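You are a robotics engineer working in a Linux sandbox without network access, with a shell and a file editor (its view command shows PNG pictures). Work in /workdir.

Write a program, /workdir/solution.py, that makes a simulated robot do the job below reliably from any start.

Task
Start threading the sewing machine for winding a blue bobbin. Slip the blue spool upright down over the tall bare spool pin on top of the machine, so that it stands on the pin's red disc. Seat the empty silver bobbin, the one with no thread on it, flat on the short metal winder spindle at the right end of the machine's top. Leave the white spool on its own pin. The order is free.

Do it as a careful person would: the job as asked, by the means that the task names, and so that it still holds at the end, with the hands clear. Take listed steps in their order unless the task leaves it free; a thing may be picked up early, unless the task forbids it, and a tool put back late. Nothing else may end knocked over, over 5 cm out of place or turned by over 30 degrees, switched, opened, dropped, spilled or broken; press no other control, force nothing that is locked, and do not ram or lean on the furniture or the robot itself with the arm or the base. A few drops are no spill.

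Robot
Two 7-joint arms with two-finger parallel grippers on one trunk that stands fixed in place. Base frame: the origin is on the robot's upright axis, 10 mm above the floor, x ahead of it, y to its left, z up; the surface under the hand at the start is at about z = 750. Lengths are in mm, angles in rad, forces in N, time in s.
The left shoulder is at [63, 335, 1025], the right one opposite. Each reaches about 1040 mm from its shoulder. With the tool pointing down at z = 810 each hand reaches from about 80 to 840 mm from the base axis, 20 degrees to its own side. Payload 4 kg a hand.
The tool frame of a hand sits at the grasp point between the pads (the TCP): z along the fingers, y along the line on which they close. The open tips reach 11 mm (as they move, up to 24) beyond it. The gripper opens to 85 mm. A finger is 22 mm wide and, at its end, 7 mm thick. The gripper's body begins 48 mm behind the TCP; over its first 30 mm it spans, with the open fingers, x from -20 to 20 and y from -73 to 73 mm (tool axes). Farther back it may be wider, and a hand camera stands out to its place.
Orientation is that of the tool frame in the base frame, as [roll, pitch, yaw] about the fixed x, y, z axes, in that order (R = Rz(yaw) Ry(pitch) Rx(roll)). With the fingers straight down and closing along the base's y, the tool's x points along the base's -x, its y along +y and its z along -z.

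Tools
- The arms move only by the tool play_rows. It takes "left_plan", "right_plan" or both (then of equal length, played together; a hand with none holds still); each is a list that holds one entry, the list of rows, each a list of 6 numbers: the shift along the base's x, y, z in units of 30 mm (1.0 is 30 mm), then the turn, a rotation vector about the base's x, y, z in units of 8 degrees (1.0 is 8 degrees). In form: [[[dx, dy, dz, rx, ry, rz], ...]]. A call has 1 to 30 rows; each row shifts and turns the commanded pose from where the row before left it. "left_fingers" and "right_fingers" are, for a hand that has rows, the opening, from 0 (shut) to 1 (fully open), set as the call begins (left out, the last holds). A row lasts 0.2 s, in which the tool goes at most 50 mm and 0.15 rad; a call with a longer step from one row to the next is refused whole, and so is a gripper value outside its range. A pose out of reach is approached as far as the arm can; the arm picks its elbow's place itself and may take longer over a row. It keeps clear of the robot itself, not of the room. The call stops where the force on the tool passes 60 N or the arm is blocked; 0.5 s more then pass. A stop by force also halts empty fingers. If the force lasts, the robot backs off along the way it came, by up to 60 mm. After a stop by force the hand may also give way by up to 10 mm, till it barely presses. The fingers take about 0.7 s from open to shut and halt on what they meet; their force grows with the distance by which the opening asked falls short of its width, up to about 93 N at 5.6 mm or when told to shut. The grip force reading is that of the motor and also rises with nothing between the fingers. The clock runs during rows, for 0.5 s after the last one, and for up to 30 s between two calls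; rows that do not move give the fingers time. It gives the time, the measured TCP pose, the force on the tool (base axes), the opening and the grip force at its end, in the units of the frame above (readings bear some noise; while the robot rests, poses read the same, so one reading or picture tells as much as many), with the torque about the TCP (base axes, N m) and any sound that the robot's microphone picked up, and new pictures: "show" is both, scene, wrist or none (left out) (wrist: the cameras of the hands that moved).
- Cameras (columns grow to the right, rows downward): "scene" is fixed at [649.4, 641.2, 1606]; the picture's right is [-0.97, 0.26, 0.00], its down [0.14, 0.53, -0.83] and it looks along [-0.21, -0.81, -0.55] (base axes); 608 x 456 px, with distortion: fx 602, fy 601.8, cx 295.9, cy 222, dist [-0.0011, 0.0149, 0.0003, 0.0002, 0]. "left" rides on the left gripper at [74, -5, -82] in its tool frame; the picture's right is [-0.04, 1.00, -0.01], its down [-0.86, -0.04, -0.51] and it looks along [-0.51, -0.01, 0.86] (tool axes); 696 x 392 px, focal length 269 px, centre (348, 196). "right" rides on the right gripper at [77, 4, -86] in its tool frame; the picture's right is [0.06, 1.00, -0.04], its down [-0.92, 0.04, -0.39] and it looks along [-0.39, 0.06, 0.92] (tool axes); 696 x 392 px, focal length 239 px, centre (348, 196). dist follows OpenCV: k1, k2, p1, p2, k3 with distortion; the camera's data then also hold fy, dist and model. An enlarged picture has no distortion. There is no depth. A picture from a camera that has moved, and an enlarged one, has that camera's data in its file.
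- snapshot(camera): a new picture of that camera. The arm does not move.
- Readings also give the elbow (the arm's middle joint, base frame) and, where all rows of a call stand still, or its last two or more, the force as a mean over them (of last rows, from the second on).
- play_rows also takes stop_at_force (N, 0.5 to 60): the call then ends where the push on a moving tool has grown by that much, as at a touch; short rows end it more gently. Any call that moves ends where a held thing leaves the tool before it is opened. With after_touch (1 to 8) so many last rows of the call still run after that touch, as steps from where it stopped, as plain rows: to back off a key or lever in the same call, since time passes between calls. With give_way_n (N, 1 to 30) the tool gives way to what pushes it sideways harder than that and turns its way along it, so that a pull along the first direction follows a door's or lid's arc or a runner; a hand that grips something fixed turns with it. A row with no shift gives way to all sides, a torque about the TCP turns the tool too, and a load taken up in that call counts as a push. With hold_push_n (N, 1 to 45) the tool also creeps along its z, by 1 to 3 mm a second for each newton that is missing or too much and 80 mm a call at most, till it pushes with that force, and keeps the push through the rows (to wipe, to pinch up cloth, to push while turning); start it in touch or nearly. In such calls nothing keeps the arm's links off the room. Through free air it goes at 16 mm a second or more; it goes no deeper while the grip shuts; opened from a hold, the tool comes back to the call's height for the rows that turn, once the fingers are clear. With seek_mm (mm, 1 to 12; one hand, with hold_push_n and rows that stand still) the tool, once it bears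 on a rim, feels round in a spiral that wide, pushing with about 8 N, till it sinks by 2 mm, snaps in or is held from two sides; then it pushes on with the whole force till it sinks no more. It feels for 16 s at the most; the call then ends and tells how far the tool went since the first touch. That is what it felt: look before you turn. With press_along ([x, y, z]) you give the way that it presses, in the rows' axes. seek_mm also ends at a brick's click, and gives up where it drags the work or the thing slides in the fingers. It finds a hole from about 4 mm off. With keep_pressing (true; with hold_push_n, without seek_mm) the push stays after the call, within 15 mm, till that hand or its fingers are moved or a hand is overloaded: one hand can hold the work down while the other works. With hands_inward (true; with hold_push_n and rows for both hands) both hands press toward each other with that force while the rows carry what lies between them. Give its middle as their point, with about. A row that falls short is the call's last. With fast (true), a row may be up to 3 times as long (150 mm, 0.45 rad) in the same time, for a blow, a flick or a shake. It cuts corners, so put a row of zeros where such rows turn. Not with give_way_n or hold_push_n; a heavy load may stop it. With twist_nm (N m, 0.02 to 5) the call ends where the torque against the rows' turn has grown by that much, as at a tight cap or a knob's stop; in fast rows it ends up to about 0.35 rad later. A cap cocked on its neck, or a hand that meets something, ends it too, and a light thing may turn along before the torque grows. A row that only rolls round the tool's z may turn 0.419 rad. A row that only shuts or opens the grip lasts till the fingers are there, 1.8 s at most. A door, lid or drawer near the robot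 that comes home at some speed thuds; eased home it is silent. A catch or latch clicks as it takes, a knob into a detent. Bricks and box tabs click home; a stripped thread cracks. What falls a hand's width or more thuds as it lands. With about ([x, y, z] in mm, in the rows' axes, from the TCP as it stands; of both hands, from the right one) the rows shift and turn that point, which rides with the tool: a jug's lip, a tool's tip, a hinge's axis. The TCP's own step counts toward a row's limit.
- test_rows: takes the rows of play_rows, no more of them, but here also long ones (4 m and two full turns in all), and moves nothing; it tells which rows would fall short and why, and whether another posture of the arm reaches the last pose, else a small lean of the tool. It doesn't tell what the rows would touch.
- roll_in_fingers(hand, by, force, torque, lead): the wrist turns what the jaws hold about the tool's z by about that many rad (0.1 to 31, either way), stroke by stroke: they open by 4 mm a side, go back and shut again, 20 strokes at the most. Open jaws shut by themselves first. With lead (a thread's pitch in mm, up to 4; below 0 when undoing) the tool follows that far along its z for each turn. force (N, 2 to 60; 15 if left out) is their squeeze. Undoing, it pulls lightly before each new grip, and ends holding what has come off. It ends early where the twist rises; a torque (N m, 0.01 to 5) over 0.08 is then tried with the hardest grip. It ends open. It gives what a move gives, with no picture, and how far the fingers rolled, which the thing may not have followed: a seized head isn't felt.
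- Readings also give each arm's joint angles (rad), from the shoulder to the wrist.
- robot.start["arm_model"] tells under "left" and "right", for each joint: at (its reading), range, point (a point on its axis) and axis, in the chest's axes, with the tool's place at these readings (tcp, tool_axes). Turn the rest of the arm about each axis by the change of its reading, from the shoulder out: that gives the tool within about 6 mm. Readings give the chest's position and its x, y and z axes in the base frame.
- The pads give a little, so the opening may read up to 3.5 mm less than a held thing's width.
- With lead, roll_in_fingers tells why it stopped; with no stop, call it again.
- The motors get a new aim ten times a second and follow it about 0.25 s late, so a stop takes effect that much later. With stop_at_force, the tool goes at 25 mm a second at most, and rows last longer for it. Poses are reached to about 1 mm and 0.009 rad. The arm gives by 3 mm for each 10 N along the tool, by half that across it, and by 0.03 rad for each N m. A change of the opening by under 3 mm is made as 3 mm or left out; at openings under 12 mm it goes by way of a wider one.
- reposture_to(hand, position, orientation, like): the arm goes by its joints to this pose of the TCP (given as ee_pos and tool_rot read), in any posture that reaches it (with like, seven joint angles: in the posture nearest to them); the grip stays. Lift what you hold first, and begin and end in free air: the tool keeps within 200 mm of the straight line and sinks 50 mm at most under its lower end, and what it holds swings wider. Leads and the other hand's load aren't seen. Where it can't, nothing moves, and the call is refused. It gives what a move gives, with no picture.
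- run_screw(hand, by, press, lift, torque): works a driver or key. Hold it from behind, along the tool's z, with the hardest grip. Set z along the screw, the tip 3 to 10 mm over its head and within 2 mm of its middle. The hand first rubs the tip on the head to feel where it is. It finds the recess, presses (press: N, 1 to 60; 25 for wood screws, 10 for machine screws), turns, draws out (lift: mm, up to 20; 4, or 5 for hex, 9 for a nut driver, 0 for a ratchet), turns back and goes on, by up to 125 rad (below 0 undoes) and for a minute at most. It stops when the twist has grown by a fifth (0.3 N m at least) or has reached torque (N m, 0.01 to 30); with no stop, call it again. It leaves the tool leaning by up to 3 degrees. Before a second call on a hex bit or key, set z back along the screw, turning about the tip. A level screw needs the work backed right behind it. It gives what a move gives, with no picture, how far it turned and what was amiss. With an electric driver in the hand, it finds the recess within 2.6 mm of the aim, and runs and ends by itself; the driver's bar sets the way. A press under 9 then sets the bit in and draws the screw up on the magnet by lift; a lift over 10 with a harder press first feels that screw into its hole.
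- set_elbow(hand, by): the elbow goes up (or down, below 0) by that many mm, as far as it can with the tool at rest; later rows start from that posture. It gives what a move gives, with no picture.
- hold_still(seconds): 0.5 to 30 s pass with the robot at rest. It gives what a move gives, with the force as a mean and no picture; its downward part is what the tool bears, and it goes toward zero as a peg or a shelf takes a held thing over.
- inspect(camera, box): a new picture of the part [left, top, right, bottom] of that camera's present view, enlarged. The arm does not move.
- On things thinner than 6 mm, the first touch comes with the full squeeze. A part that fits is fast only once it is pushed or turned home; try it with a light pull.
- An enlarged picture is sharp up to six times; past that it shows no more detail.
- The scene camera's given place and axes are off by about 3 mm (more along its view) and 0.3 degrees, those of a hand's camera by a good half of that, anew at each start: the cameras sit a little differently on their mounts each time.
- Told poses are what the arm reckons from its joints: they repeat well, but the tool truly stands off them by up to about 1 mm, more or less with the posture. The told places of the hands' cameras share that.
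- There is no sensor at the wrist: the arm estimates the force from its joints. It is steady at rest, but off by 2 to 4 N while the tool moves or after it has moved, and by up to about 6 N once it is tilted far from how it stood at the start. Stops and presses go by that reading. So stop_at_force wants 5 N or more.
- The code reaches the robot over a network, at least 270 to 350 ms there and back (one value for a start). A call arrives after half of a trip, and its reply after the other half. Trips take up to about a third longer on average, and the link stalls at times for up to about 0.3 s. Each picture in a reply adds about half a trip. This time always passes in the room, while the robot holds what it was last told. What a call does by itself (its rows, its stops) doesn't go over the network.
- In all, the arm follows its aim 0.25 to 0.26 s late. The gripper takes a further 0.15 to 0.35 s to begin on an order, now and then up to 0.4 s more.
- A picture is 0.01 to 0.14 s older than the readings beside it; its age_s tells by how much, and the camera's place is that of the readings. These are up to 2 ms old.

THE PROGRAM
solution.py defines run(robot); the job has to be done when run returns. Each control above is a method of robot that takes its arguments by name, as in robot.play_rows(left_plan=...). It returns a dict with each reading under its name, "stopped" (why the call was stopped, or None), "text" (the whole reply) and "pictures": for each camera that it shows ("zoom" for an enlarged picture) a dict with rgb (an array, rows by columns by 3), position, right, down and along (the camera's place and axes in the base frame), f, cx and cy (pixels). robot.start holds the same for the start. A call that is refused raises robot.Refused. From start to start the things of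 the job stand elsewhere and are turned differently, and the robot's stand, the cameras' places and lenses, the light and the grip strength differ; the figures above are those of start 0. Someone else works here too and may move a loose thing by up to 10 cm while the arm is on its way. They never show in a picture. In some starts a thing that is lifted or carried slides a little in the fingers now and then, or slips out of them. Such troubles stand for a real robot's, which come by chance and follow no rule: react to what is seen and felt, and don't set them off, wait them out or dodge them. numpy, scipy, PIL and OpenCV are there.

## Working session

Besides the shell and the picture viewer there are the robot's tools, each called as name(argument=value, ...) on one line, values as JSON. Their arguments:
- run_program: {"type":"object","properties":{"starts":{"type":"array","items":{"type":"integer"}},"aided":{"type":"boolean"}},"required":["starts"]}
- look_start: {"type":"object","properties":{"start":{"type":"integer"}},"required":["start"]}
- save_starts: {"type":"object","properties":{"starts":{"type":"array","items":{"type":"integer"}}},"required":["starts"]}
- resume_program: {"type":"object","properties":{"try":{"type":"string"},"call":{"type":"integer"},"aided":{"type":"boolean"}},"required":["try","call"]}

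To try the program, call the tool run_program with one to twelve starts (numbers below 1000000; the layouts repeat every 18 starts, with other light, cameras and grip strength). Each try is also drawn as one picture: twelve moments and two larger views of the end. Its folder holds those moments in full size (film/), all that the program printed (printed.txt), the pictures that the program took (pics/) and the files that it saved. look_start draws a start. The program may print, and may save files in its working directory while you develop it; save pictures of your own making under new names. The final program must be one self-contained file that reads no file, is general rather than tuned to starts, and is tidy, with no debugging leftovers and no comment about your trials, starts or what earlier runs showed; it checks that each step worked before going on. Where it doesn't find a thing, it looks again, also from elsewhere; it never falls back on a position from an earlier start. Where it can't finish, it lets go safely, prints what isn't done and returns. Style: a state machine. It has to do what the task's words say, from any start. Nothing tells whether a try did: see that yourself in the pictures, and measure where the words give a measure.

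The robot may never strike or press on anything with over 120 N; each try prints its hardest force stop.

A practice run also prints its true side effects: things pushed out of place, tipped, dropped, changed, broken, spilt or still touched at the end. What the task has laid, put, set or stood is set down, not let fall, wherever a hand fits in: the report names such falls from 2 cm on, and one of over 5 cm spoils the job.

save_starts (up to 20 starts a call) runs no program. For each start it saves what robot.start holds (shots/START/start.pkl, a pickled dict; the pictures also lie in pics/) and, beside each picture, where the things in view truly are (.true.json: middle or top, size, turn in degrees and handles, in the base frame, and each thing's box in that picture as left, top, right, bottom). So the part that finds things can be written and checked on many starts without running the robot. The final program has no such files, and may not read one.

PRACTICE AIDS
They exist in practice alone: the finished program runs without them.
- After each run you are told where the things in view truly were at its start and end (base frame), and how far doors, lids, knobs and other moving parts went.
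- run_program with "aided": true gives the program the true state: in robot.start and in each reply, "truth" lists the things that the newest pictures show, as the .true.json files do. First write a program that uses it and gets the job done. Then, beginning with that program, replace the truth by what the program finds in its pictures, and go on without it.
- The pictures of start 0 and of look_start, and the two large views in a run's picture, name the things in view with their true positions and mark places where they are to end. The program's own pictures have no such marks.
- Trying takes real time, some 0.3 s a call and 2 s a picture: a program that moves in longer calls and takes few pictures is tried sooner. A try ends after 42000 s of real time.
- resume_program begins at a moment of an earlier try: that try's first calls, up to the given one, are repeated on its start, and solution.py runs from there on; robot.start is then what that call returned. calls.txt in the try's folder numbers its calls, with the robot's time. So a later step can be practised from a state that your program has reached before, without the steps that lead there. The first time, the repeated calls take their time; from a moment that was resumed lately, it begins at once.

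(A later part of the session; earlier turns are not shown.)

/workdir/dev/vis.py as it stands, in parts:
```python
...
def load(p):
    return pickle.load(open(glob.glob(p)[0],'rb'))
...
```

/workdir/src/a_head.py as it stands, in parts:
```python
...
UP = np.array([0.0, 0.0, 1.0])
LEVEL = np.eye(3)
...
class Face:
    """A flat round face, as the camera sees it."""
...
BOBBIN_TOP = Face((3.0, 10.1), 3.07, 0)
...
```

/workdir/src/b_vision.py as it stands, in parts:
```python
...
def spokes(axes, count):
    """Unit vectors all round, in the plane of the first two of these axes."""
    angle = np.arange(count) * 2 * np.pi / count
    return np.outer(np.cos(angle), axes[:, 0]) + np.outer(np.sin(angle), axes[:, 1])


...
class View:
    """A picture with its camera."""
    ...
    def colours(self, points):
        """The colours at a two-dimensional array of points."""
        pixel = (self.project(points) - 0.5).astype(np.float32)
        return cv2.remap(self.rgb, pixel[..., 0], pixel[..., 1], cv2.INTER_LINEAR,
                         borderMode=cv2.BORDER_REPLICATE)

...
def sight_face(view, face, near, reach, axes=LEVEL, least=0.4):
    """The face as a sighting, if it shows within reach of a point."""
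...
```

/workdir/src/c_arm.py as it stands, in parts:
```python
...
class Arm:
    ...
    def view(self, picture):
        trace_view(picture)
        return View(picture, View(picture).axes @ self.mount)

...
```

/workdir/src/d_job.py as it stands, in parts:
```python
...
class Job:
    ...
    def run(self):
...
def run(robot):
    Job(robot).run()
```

```bash
cd /workdir && ls runs/006_start3/pics | grep png | head -14; cat mont.py; grep -n "empty bobbin" runs/006_start3/log.txt | head -3; cut -c1-170 runs/006_start3/log.txt | grep -v "^  t " | sed -n '/STATE FIND empty/,$p' | head -60
```

```text
000_left.png
000_right.png
000_scene.png
005_right.png
010_right.png
015_right.png
018_zoom.png
019_zoom.png
023_zoom.png
024_zoom.png
026_zoom.png
029_zoom.png
034_zoom.png
035_zoom.png
import sys
from PIL import Image, ImageDraw
out,cols,w=sys.argv[1],int(sys.argv[2]),int(sys.argv[3]); fs=sys.argv[4:]
ims=[Image.open(f).convert('RGB') for f in fs]
ims=[i.resize((w,int(i.height*w/i.width))) for i in ims]
h=max(i.height for i in ims)
M=Image.new('RGB',(w*cols,h*((len(ims)+cols-1)//cols)))
for k,i in enumerate(ims):
    ImageDraw.Draw(i).text((3,3),'/'.join(fs[k].split('/')[-3:]),fill=(255,255,0)); M.paste(i,(k%cols*w,k//cols*h))
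M.save(out)
356:STATE FIND empty bobbin
364:STATE APPROACH empty bobbin
378:TROUBLE the empty bobbin has moved
STATE FIND empty bobbin
test every row is in reach
  pic 223
sight 3.07 0.99 1.0 [499.71 -12.24 771.87] 3.68
  pic 224
sight 3.07 0.93 1.0 [499.65 -12.24 771.87] 3.83
STATE APPROACH empty bobbin
headings [(0, 96), (10, 86), (10, 106), (20, 76), (20, 116), (30, 66)]
test every row is in reach
  pic 225
sight 3.07 0.52 1.0 [492.13  -6.61 771.87] 4.1
  pic 226
headings [(1, 96), (12, 106), (16, 86), (31, 116), (38, 76), (61, 66)]
test every row is in reach
  pic 227
top None inf None 760.17
TROUBLE the empty bobbin has moved
STATE RECOVER empty bobbin
STATE FIND empty bobbin
test every row is in reach
  pic 228
sight 3.07 0.98 1.0 [499.87 -12.48 771.87] 3.68
  pic 229
sight 3.07 0.92 1.0 [499.82 -12.48 771.87] 3.84
STATE APPROACH empty bobbin
headings [(0, 96), (10, 86), (10, 106), (20, 76), (20, 116), (30, 66)]
test every row is in reach
  pic 230
sight 3.07 0.51 1.0 [491.93  -6.5  771.87] 4.1
  pic 231
headings [(1, 96), (14, 106), (17, 86), (35, 116), (40, 76), (63, 66)]
test every row is in reach
  pic 232
top None inf None 760.17
TROUBLE the empty bobbin has moved
STATE RECOVER empty bobbin
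STATE FIND empty bobbin
test every row is in reach
  pic 233
sight 3.07 0.99 1.0 [499.55 -12.37 771.87] 3.68
  pic 234
sight 3.07 0.94 1.0 [499.49 -12.33 771.87] 3.84
STATE APPROACH empty bobbin
headings [(0, 96), (10, 86), (10, 106), (20, 76), (20, 116), (30, 66)]
test every row is in reach
  pic 235
sight 3.07 0.49 1.0 [492.12  -6.72 771.87] 4.11
  pic 236
headings [(1, 96), (13, 106), (16, 86), (33, 116), (39, 76), (61, 66)]
test every row is in reach
  pic 237
top None inf None 760.17
TROUBLE the empty bobbin has moved
STATE RECOVER empty bobbin
STATE FIND empty bobbin
test every row is in reach
  pic 238
sight 3.07 0.99 1.0 [499.66 -12.39 771.87] 3.69
  pic 239
sight 3.07 0.93 1.0 [499.6  -12.42 771.87] 3.84
```

```bash
cd /workdir && cat > pic.py <<'EOF'
import sys,glob,subprocess
# pic.py run_folder cols width n1 n2 ...  (n = "pic N" counter of the log)
fs=sorted((f for f in glob.glob(sys.argv[1]+'/pics/*.png') if not f.split('/')[-1].startswith('000_')),key=lambda f:int(f.split('/')[-1].split('_')[0]))
subprocess.run(['python3','mont.py','/tmp/m.png',sys.argv[2],sys.argv[3]]+[fs[int(n)-1] for n in sys.argv[4:]])
EOF
python3 pic.py runs/006_start3 3 420 10 16 43 224 225 227
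```

```text
(no output)
```

View /tmp/m.png

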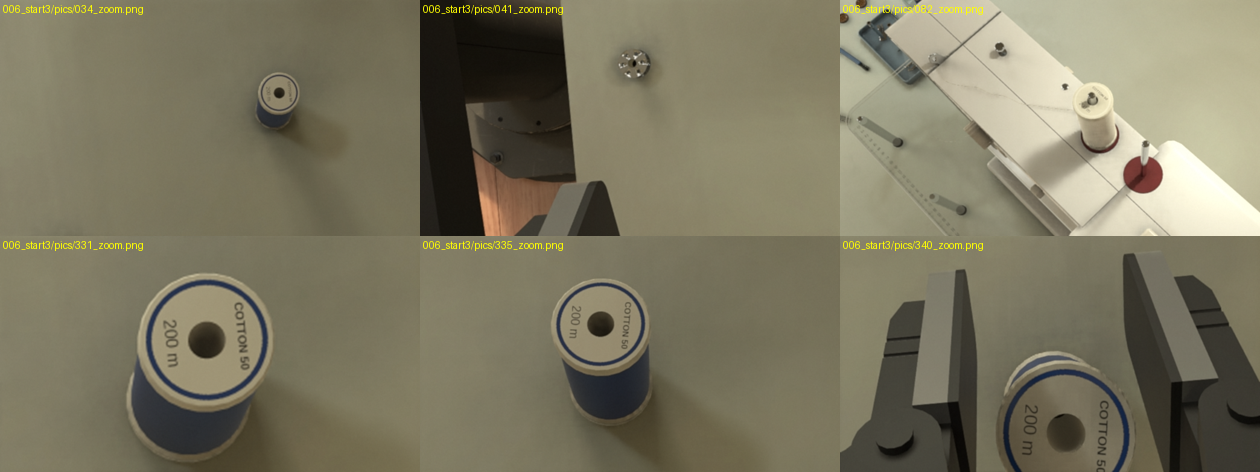

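```bash
cd /workdir; ls shots/3 shots/3/pics; python3 - <<'EOF'
import json,glob
for f in glob.glob('shots/3/pics/*scene*.true.json')+glob.glob('shots/3/*scene*.true.json'):
    d=json.load(open(f))
    for t in (d if isinstance(d,list) else d.get('things',d)):
        print(t)
EOF
```

```text
shots/3:
pics
start.pkl

shots/3/pics:
000_left.json
000_left.png
000_left.true.json
000_right.json
000_right.png
000_right.true.json
000_scene.json
000_scene.png
000_scene.true.json
{'name': 'thread spool', 'centre': [495.0, -23.0, 783.0], 'size': [26.0, 26.0, 48.0], 'yaw': -94.0, 'tilt': 0, 'foot_top_z': [759.0, 807.0], 'box': [293, 350, 309, 377]}
{'name': 'right spool pin', 'top': [754.0, 44.0, 1051.0], 'size': [32.0, 32.0], 'yaw': -94.0}
{'name': 'empty bobbin', 'centre': [330.0, -97.0, 765.0], 'size': [20.0, 20.0, 12.0], 'yaw': 179.0, 'tilt': 0, 'foot_top_z': [759.0, 771.0], 'box': [228, 307, 239, 319]}
{'name': 'bobbin winder', 'top': [715.0, -20.0, 1053.0], 'size': [24.0, 24.0], 'yaw': -94.0}
{'name': 'thread tension dial', 'centre': [697.0, 182.0, 1022.0], 'handles': [[697.0, 182.0, 1022.0]], 'moves': 'turns', 'axis': [1.0, -0.07, 0.0], 'pivot': [703.0, 181.0, 1022.0], 'now': -0.0, 'shut_open': [-90.0, 90.0]}
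{'name': 'bobbin winder switch', 'centre': [717.0, 8.0, 1057.0], 'handles': [[717.0, 8.0, 1059.0]], 'moves': 'slides', 'axis': [-0.07, -1.0, 0.0], 'now': 0.0, 'shut_open': [0.0, 10.0], 'box': [385, 370, 397, 384]}
{'name': 'speed slider', 'centre': [695.0, 119.0, 994.0], 'handles': [[694.0, 119.0, 994.0]], 'moves': 'slides', 'axis': [-0.07, -1.0, 0.0], 'now': 20.0, 'shut_open': [0.0, 40.0]}
{'name': 'bobbin winder spindle', 'centre': [715.0, -20.0, 1054.0], 'moves': 'turns', 'axis': [0.0, 0.0, 1.0], 'pivot': [715.0, -20.0, 1050.0], 'now': 0.0, 'shut_open': [0.0, 360.0], 'box': [362, 378, 377, 394]}
{'name': 'thread spool', 'centre': [757.0, 90.0, 1075.0], 'size': [26.0, 26.0, 48.0], 'yaw': -94.0, 'tilt': 0, 'foot_top_z': [1051.0, 1099.0], 'box': [453, 353, 483, 393]}
{'name': 'take-up lever', 'centre': [724.0, 234.0, 1044.0], 'moves': 'slides', 'axis': [0.0, 0.0, -1.0], 'now': 0.0, 'shut_open': [-1.0, 51.0], 'box': [540, 317, 544, 329]}
```

```bash
cd /workdir && python3 mont.py /tmp/m.png 2 696 runs/006_start3/pics/000_scene.png runs/006_start3/pics/000_left.png runs/006_start3/pics/000_right.png runs/006_start3/pics/015_right.png; cat dev/t1.py | head -60; ls runs/004_start1/*.pkl
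```

```text
import sys,glob,pickle,time; sys.path.insert(0,'/workdir/dev')
WINDER_PLACE=[-34,-66,0]; LOG=[]
def trace(*a): LOG.append(a)
exec(open('/workdir/src/a_head.py').read()+open('/workdir/src/b_vision.py').read())
np.set_printoptions(precision=1,suppress=True,linewidth=200)
def L(d,n): return [pickle.load(open(f,'rb')) for f in sorted(glob.glob(f'{d}/x*_{n}.pkl'))]
def tr(rep,n): return [np.array(t.get('centre',t.get('top'))) for t in rep['truth'] if t['name']==n and not (n=='thread spool' and t['centre'][2]>1000)][0]
for d in sorted(glob.glob('/workdir/runs/004_*')):
    pic,rep,_=L(d,'msurvey')[0]; pin,wi=tr(rep,'right spool pin'),tr(rep,'bobbin winder')
    t=time.time(); v=View(pic); o=[(v.cast(a,pin)-pin,v.cast(b,wi)-wi) for a,b in spot_discs(v,1045)]
    print(d[-1],o,round(time.time()-t,1)); S=[]
    for n,f,P in (('redz',RED_DISC,pin),('blackz',BLACK_DISC,wi)):
        LOG.clear(); s=[sight_face(View(p),f,P,8,least=.3) for p,_,_ in L(d,n)]; n0=len(s); s=[a for a in s if a]; S.append(s); X,m=triangulate(s)
        print("  ",n,X-P,round(m,2),np.round([a.radius_at(X) for a in s],2).tolist())
    fit=least_squares(lambda p:np.r_[ray_misses(S[0],p[:3],p[6:]),ray_misses(S[1],p[3:6],p[6:]),p[6:]*0.1],np.r_[pin,wi,0,0,0]); m=fit.x[6:]
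    o=[]
    for n,f,nm,h in (('spz',SPOOL_TOP,'thread spool',24),('boz',BOBBIN_TOP,'empty bobbin',5.85)):
        R=L(d,n); P=tr(R[-1][1],nm)+h*UP; LOG.clear()
        for k in (0,1):
            s=[sight_face(View(p,k*View(p).axes@m),f,P,10) for p,_,_ in R]; s=[a for a in s if a]; X,ms=triangulate(s) if s else (P*np.nan,0); o+=[X-P]
        o+=[[(a[2],a[3]) for a in LOG[:2]],s and round(float(s[-1].radius_at(X)),2)]
    print('   mount',m,round(abs(fit.fun[:-3]).max(),2),*o)
runs/004_start1/x01_msurvey.pkl
runs/004_start1/x02_mview.pkl
runs/004_start1/x03_redz.pkl
runs/004_start1/x04_blackz.pkl
runs/004_start1/x05_mview.pkl
runs/004_start1/x06_redz.pkl
runs/004_start1/x07_blackz.pkl
runs/004_start1/x08_mview.pkl
runs/004_start1/x09_redz.pkl
runs/004_start1/x10_mview.pkl
runs/004_start1/x11_redz.pkl
runs/004_start1/x12_blackz.pkl
runs/004_start1/x13_tsurvey.pkl
runs/004_start1/x14_sp.pkl
runs/004_start1/x15_spz.pkl
runs/004_start1/x16_sp.pkl
runs/004_start1/x17_spz.pkl
runs/004_start1/x18_sp.pkl
runs/004_start1/x19_spopen.pkl
runs/004_start1/x20_spgrip.pkl
runs/004_start1/x21_spheld.pkl
runs/004_start1/x22_spover.pkl
runs/004_start1/x23_spin.pkl
runs/004_start1/x24_spdone.pkl
runs/004_start1/x25_spdonez.pkl
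runs/004_start1/x26_bo.pkl
runs/004_start1/x27_boz.pkl
runs/004_start1/x28_bo.pkl
runs/004_start1/x29_boz.pkl
runs/004_start1/x30_bo.pkl
runs/004_start1/x31_boopen.pkl
runs/004_start1/x32_bogrip.pkl
runs/004_start1/x33_boheld.pkl
runs/004_start1/x34_boover.pkl
runs/004_start1/x35_boin.pkl
runs/004_start1/x36_bodone.pkl
runs/004_start1/x37_bodonez.pkl
runs/004_start1/x38_bodone.pkl
runs/004_start1/x39_bodonez.pkl
runs/004_start1/x40_spdonez.pkl
```

View /tmp/m.png

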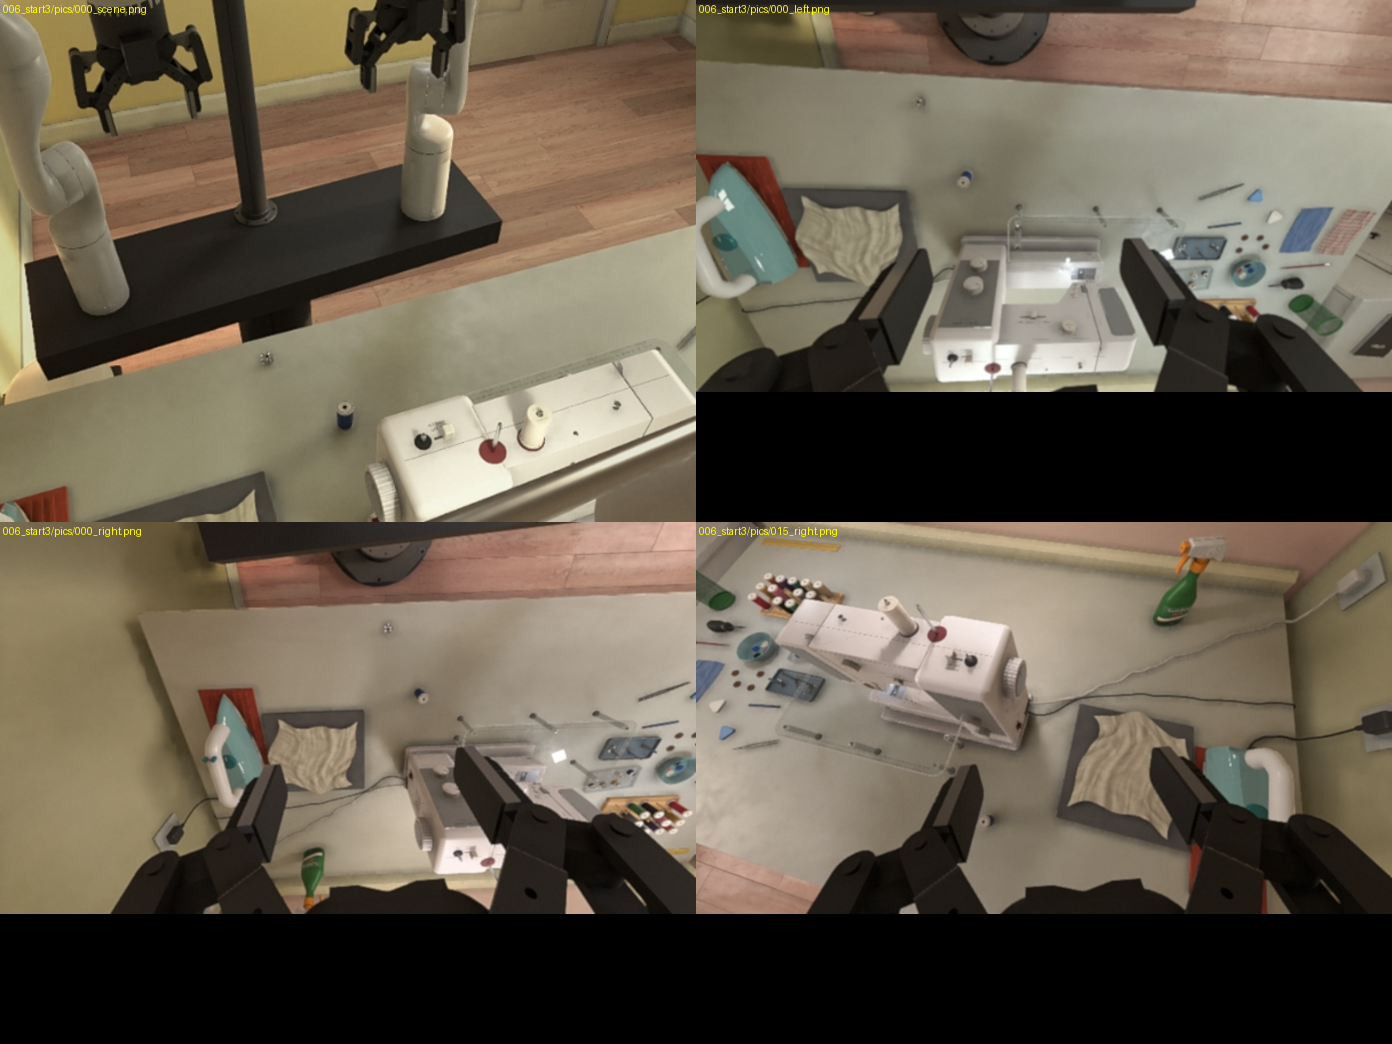

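```bash
cd /workdir && cut -c1-190 runs/006_start2/log.txt | sed -n '/STATE FIND empty/,$p' | grep -v "^  t \|pic\|every row" | head -70
```

```text
STATE FIND empty bobbin
sight 3.07 0.33 1.0 [516.06   2.37 770.94] 3.58
sight 3.07 0.74 1.0 [ 420.47 -310.35  770.94] 2.99
sight 3.07 0.84 1.0 [ 420.38 -310.3   770.94] 3.03
STATE APPROACH empty bobbin
headings [(0, 94), (10, 84), (10, 104), (20, 74), (20, 114), (30, 64)]
sight 3.07 0.81 0.94 [ 421.28 -309.46  770.94] 3.03
headings [(42, 74), (43, 64), (48, 84), (51, 54), (60, 44), (62, 94)]
sight 3.07 0.88 1.0 [ 420.88 -309.71  770.94] 2.81
top [ 421.09 -309.69  771.45] 0.2 0.98 759.24
STATE GRASP empty bobbin
sight 3.07 0.85 1.0 [ 421.05 -309.81  771.45] 2.8
touch True 13.46
TROUBLE the fingers did not come down on the table
STATE RECOVER empty bobbin
STATE FIND empty bobbin
sight 3.07 0.73 1.0 [ 420.69 -310.64  770.75] 3.01
sight 3.07 0.82 1.0 [ 420.72 -310.55  770.75] 3.05
STATE APPROACH empty bobbin
headings [(10, 104), (20, 114), (30, 124), (40, 134), (50, 44), (50, 144)]
sight 3.07 0.81 0.94 [ 421.39 -309.43  770.75] 3.03
headings [(59, 44), (69, 34), (78, 24), (82, 104), (84, 174), (86, 14)]
sight 3.07 0.87 1.0 [ 420.78 -309.61  770.75] 2.81
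top [ 421.09 -309.54  770.89] 0.31 0.99 759.24
STATE GRASP empty bobbin
sight 3.07 0.86 1.0 [ 420.9  -309.48  770.89] 2.79
touch True 5.84
TROUBLE the fingers did not come down on the table
STATE RECOVER empty bobbin
STATE FIND empty bobbin
sight 3.07 0.72 1.0 [ 420.89 -310.62  770.77] 3.01
sight 3.07 0.85 0.98 [ 420.81 -310.55  770.77] 3.04
STATE APPROACH empty bobbin
headings [(10, 104), (20, 114), (30, 124), (40, 134), (50, 144), (60, 154)]
sight 3.07 0.8 0.95 [ 421.15 -309.12  770.77] 3.03
headings [(81, 174), (84, 164), (89, 14), (94, 154), (97, 4), (103, 144)]
sight 3.07 0.89 1.0 [ 420.94 -309.97  770.77] 2.82
top [ 421.12 -309.9   772.51] 0.21 0.98 759.24
STATE GRASP empty bobbin
sight 3.07 0.91 1.0 [ 421.15 -310.13  772.51] 2.78
touch True 0.66
sight 3.07 0.73 1.0 [ 421.   -310.34  772.51] 2.75
STATE CARRY empty bobbin
test right hand would fall short: row 1, 2 (row 1: joint 6 at its end (1 is at the shoulder); short by 93.0 mm and 0.0 rad; another posture of the arm reaches the last pose)
STATE ALIGN empty bobbin
sight 3.07 0.78 1.0 [ 672.59  -87.34 1104.14] 3.11
held slide [-0.86  0.58  4.18] pitch 1.5 42.76 centre [ 672.57  -87.36 1102.59]
STATE SEAT empty bobbin
gap 17.98
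gap after seek 4.69
sight 10.1 0.63 0.78 [ 645.34 -107.03 1065.23] 10.16
before release [ 0.16 -0.42  3.32]
STATE RELEASE empty bobbin
STATE VERIFY empty bobbin
sight 10.1 0.89 1.0 [ 645.33 -106.61 1065.23] 10.07
sight 10.1 0.76 0.68 [ 645.78 -106.9  1065.23] 10.1
verify [ 0.42 -0.03 -0.19] 0.24
STATE CHOOSE empty bobbin
STATE WITHDRAW empty bobbin
```

```bash
cd /workdir && cut -c1-150 runs/006_start2/log.txt | sed -n '/STATE FIND empty/,$p' | grep  "pic\|STATE" | tr '\n' ' '; python3 pic.py runs/006_start2 3 460 21 22 23 24 30 37
```

```text
STATE FIND empty bobbin   pic 18   pic 19   pic 20   pic 21   pic 22   pic 23   pic 24   pic 25   pic 26   pic 27   pic 28   pic 29   pic 30 STATE APPROACH empty bobbin   pic 31   pic 32   pic 33 STATE GRASP empty bobbin   pic 34 STATE RECOVER empty bobbin STATE FIND empty bobbin   pic 35   pic 36 STATE APPROACH empty bobbin   pic 37   pic 38   pic 39 STATE GRASP empty bobbin   pic 40 STATE RECOVER empty bobbin STATE FIND empty bobbin   pic 41   pic 42 STATE APPROACH empty bobbin   pic 43   pic 44   pic 45 STATE GRASP empty bobbin   pic 46   pic 47 STATE CARRY empty bobbin STATE ALIGN empty bobbin   pic 48 STATE SEAT empty bobbin   pic 49 STATE RELEASE empty bobbin STATE VERIFY empty bobbin   pic 50   pic 51 STATE CHOOSE empty bobbin STATE WITHDRAW empty bobbin 
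```

View /tmp/m.png

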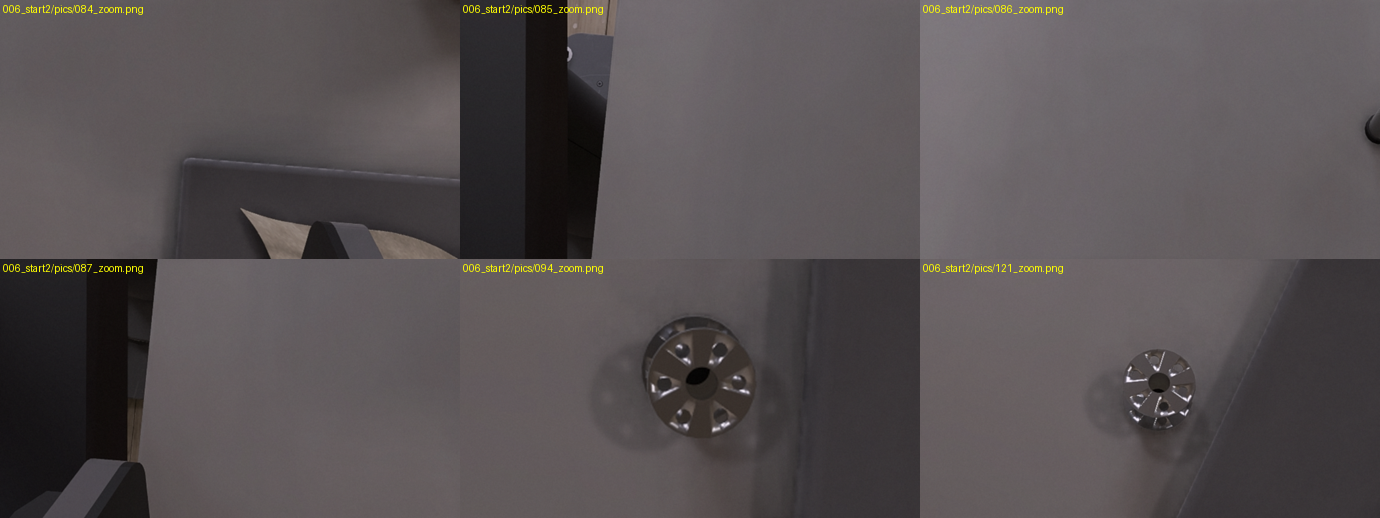

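```bash
cd /workdir && cat > dev/t5.py <<'EOF'
import sys,glob,pickle,time; sys.path.insert(0,'/workdir/dev')
LOG=[]
def trace(*a): LOG.append(a)
exec(open('/workdir/src/a_head.py').read()+open('/workdir/src/b_vision.py').read())
np.set_printoptions(precision=2,suppress=True,linewidth=200)
def L(d,n): return [pickle.load(open(f,'rb')) for f in sorted(glob.glob(f'{d}/x*_{n}.pkl'))]
def tr(rep,n): return [np.array(t.get('centre',t.get('top'))) for t in rep['truth'] if t['name']==n][0]
RIM=Face((3.0,10.1),10.1,0)
for d in sorted(glob.glob('/workdir/runs/004_*')):
    for n in ('boz','boopen','bogrip','boheld','boover'):
        o=[]
        for p,rep,last in L(d,n):
            try: P=tr(rep,'empty bobbin')+5.85*UP
            except IndexError: continue
            v=View(p); LOG.clear()
            a=sight_face(v,BOBBIN_TOP,P,8); b=sight_face(v,RIM,P,8)
            if a and b: o.append(f"ev{LOG[0][2]} sh{LOG[0][3]},{LOG[1][3]} d{(b.centre-a.centre)[:2]} r{a.radius:.2f} {b.radius:.2f}")
        print(d[-1],n,*o)
EOF
python3 dev/t5.py
```

```text
1 boz ev0.87 sh0.96,0.79 d[ 0.05 -0.09] r3.05 10.25 ev0.87 sh1.0,0.96 d[-0.14 -0.26] r2.81 10.14
1 boopen ev0.67 sh1.0,0.92 d[ 0.02 -0.47] r2.72 10.19
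1 bogrip ev0.59 sh1.0,0.81 d[-0.06 -0.42] r2.73 10.12
1 boheld ev0.72 sh1.0,0.58 d[ 0.35 -0.08] r3.03 9.80
1 boover ev0.6 sh0.94,0.63 d[ 0.34 -0.06] r3.00 9.77
2 boz ev0.84 sh0.98,0.86 d[ 0.07 -0.1 ] r3.00 10.06 ev0.88 sh1.0,0.94 d[ 0.16 -0.2 ] r2.76 9.92
2 boopen ev0.79 sh1.0,1.0 d[ 0.18 -0.29] r2.72 9.88
2 bogrip ev0.64 sh1.0,0.81 d[ 0.27 -0.22] r2.71 9.88
2 boheld ev0.82 sh1.0,0.73 d[ 0.02 -0.04] r3.01 9.85
2 boover ev0.77 sh0.82,0.8 d[ 0.14 -0.15] r2.36 9.87
3 boz ev0.73 sh0.88,0.68 d[ 0.05 -0.11] r3.06 10.25 ev0.86 sh1.0,0.89 d[ 0.3  -0.02] r2.79 10.08
3 boopen ev0.7 sh1.0,0.77 d[ 0.42 -0.21] r2.74 10.16
3 bogrip ev0.63 sh1.0,0.53 d[ 0.36 -0.12] r2.73 10.09
3 boheld ev0.8 sh1.0,0.81 d[-0.03  0.02] r3.09 10.14
3 boover ev0.64 sh0.68,0.71 d[ 0.19 -0.4 ] r2.58 10.07
4 boz ev0.85 sh0.94,0.86 d[ 0.06 -0.07] r3.02 10.13 ev0.89 sh1.0,0.94 d[ 0.02 -0.17] r2.82 9.99
4 boopen ev0.72 sh1.0,0.97 d[ 0.09 -0.32] r2.76 10.00
4 bogrip ev0.63 sh1.0,0.85 d[ 0.1 -0.3] r2.76 10.00
4 boheld ev0.74 sh1.0,0.8 d[-0.01 -0.02] r3.03 10.04
4 boover ev0.63 sh0.7,0.74 d[-0.45 -0.21] r2.59 9.99
5 boz ev0.74 sh0.88,0.9 d[ 0.07 -0.09] r3.02 10.10 ev0.83 sh1.0,0.9 d[ 0.09 -0.18] r2.81 9.97
5 boopen ev0.66 sh1.0,0.97 d[ 0.12 -0.35] r2.75 9.98
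5 bogrip ev0.57 sh1.0,0.72 d[ 0.14 -0.26] r2.74 9.98
5 boheld ev0.81 sh1.0,0.79 d[ 0.03 -0.02] r3.00 9.94
5 boover ev0.56 sh0.68,0.8 d[-0.25 -0.16] r2.56 9.94
6 boz ev0.87 sh0.89,0.9 d[ 0.06 -0.1 ] r3.05 10.21 ev0.84 sh0.96,0.99 d[-0.06 -0.43] r2.71 10.08
6 boopen ev0.73 sh1.0,0.92 d[-0.08 -0.49] r2.69 10.10
6 bogrip ev0.65 sh1.0,0.78 d[-0.08 -0.47] r2.69 10.09
6 boheld ev0.8 sh1.0,0.85 d[ 0.03 -0.02] r3.09 10.20
6 boover ev0.65 sh0.58,0.82 d[0.21 0.09] r2.84 10.13
7 boz ev0.64 sh0.95,0.75 d[ 0.14 -0.06] r3.04 10.15 ev0.88 sh1.0,0.82 d[ 0.13 -0.21] r2.81 10.05
7 boopen ev0.69 sh1.0,0.98 d[ 0.23 -0.34] r2.77 10.14
7 bogrip ev0.56 sh1.0,0.79 d[ 0.28 -0.33] r2.75 10.13
7 boheld ev0.8 sh1.0,0.78 d[ 0.02 -0.02] r3.08 10.15
7 boover ev0.72 sh0.78,0.77 d[-0.16 -0.38] r2.78 10.12
8 boz ev0.85 sh0.94,0.82 d[ 0.05 -0.07] r3.12 10.47 ev0.83 sh1.0,0.88 d[-0.08 -0.4 ] r2.81 10.39
8 boopen ev0.72 sh1.0,0.98 d[ 0.06 -0.53] r2.78 10.53
8 bogrip ev0.68 sh1.0,0.87 d[-0.05 -0.58] r2.76 10.52
8 boheld ev0.8 sh1.0,0.87 d[ 0.03 -0.03] r3.21 10.58
8 boover ev0.71 sh0.72,0.82 d[ 0.24 -0.07] r3.00 10.51
```

```bash
cd /workdir && cat > dev/lib.py <<'EOF'
import sys,glob,pickle,time,json
from PIL import Image
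LOG=[]
def trace(*a): LOG.append(a)
exec(open('/workdir/src/a_head.py').read()+open('/workdir/src/b_vision.py').read()+open('/workdir/src/c_arm.py').read())
np.set_printoptions(precision=2,suppress=True,linewidth=200)
def L(d,n): return [pickle.load(open(f,'rb')) for f in sorted(glob.glob(f'{d}/x*_{n}.pkl'))]
def tr(rep,n): return [np.array(t.get('centre',t.get('top'))) for t in rep['truth'] if t['name']==n][0]
def pics(d): return sorted((f for f in glob.glob(d+'/pics/*.png') if not f.split('/')[-1].startswith('000_')),key=lambda f:int(f.split('/')[-1].split('_')[0]))
def loadpic(f):
    j=json.load(open(f[:-4]+'.json')); j=j.get('camera',j) if isinstance(j.get('camera'),dict) else j
    j['rgb']=np.array(Image.open(f).convert('RGB')); return j
def PV(d,n): return View(loadpic(pics(d)[n-1]))
EOF
cat runs/006_start2/pics/094_zoom.json; echo
cat > dev/t6.py <<'EOF'
exec(open('/workdir/dev/lib.py').read())
def nearest_edge(view, centre):
    across, along = np.arange(9, 38, 0.5), np.arange(-45, 45.1, 1.5)
    best = (0, None, None)
    for out in spokes(LEVEL, 72):
        points = centre + across[:, None, None] * out + along[None, :, None] * np.cross(UP, out)
        tone = cv2.GaussianBlur(np.log(view.colours(points) + 8), (0, 0), 1, sigmaY=2)
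        slope = np.abs(np.median(np.gradient(tone, axis=0), axis=1)).max(1)
        if slope.max() > best[0]: best = (slope.max(), across[slope.argmax()], out)
    return best
for n in (32,38,44): print(nearest_edge(PV('runs/006_start2',n),np.array([421,-309.7,765])))
for d in sorted(glob.glob('/workdir/runs/004_*')):
    p,rep,_=L(d,'bo')[0]; print(d,nearest_edge(View(p),tr(rep,'empty bobbin')))
EOF
python3 dev/t6.py
```

```text
{"position": [368.3, -202.8, 1210.3], "right": [0.9991, -0.0197, 0.0382], "down": [-0.0182, -0.9991, -0.0385], "along": [0.0389, 0.0378, -0.9986], "f": 3553.9, "cx": 57.0, "cy": -807.8, "age_s": 0.098}
(np.float32(0.023291826), np.float64(14.0), array([ 1.  , -0.09,  0.  ]))
(np.float32(0.024221182), np.float64(14.5), array([ 1.  , -0.09,  0.  ]))
(np.float32(0.022713661), np.float64(15.0), array([ 1.  , -0.09,  0.  ]))
/workdir/runs/004_start1 (np.float32(0.0050287247), np.float64(13.0), array([-0.82, -0.57, -0.  ]))
/workdir/runs/004_start2 (np.float32(0.021438837), np.float64(15.5), array([ 1.  , -0.09,  0.  ]))
/workdir/runs/004_start3 (np.float32(0.004480839), np.float64(13.0), array([-0.91, -0.42, -0.  ]))
/workdir/runs/004_start4 (np.float32(0.004701853), np.float64(11.5), array([-0.71, -0.71, -0.  ]))
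/workdir/runs/004_start5 (np.float32(0.005215645), np.float64(15.5), array([1.  , 0.09, 0.  ]))
/workdir/runs/004_start6 (np.float32(0.007530451), np.float64(11.5), array([0.98, 0.17, 0.  ]))
/workdir/runs/004_start7 (np.float32(0.004314184), np.float64(16.0), array([-1.,  0.,  0.]))
/workdir/runs/004_start8 (np.float32(0.0035262108), np.float64(15.5), array([1., 0., 0.]))
```

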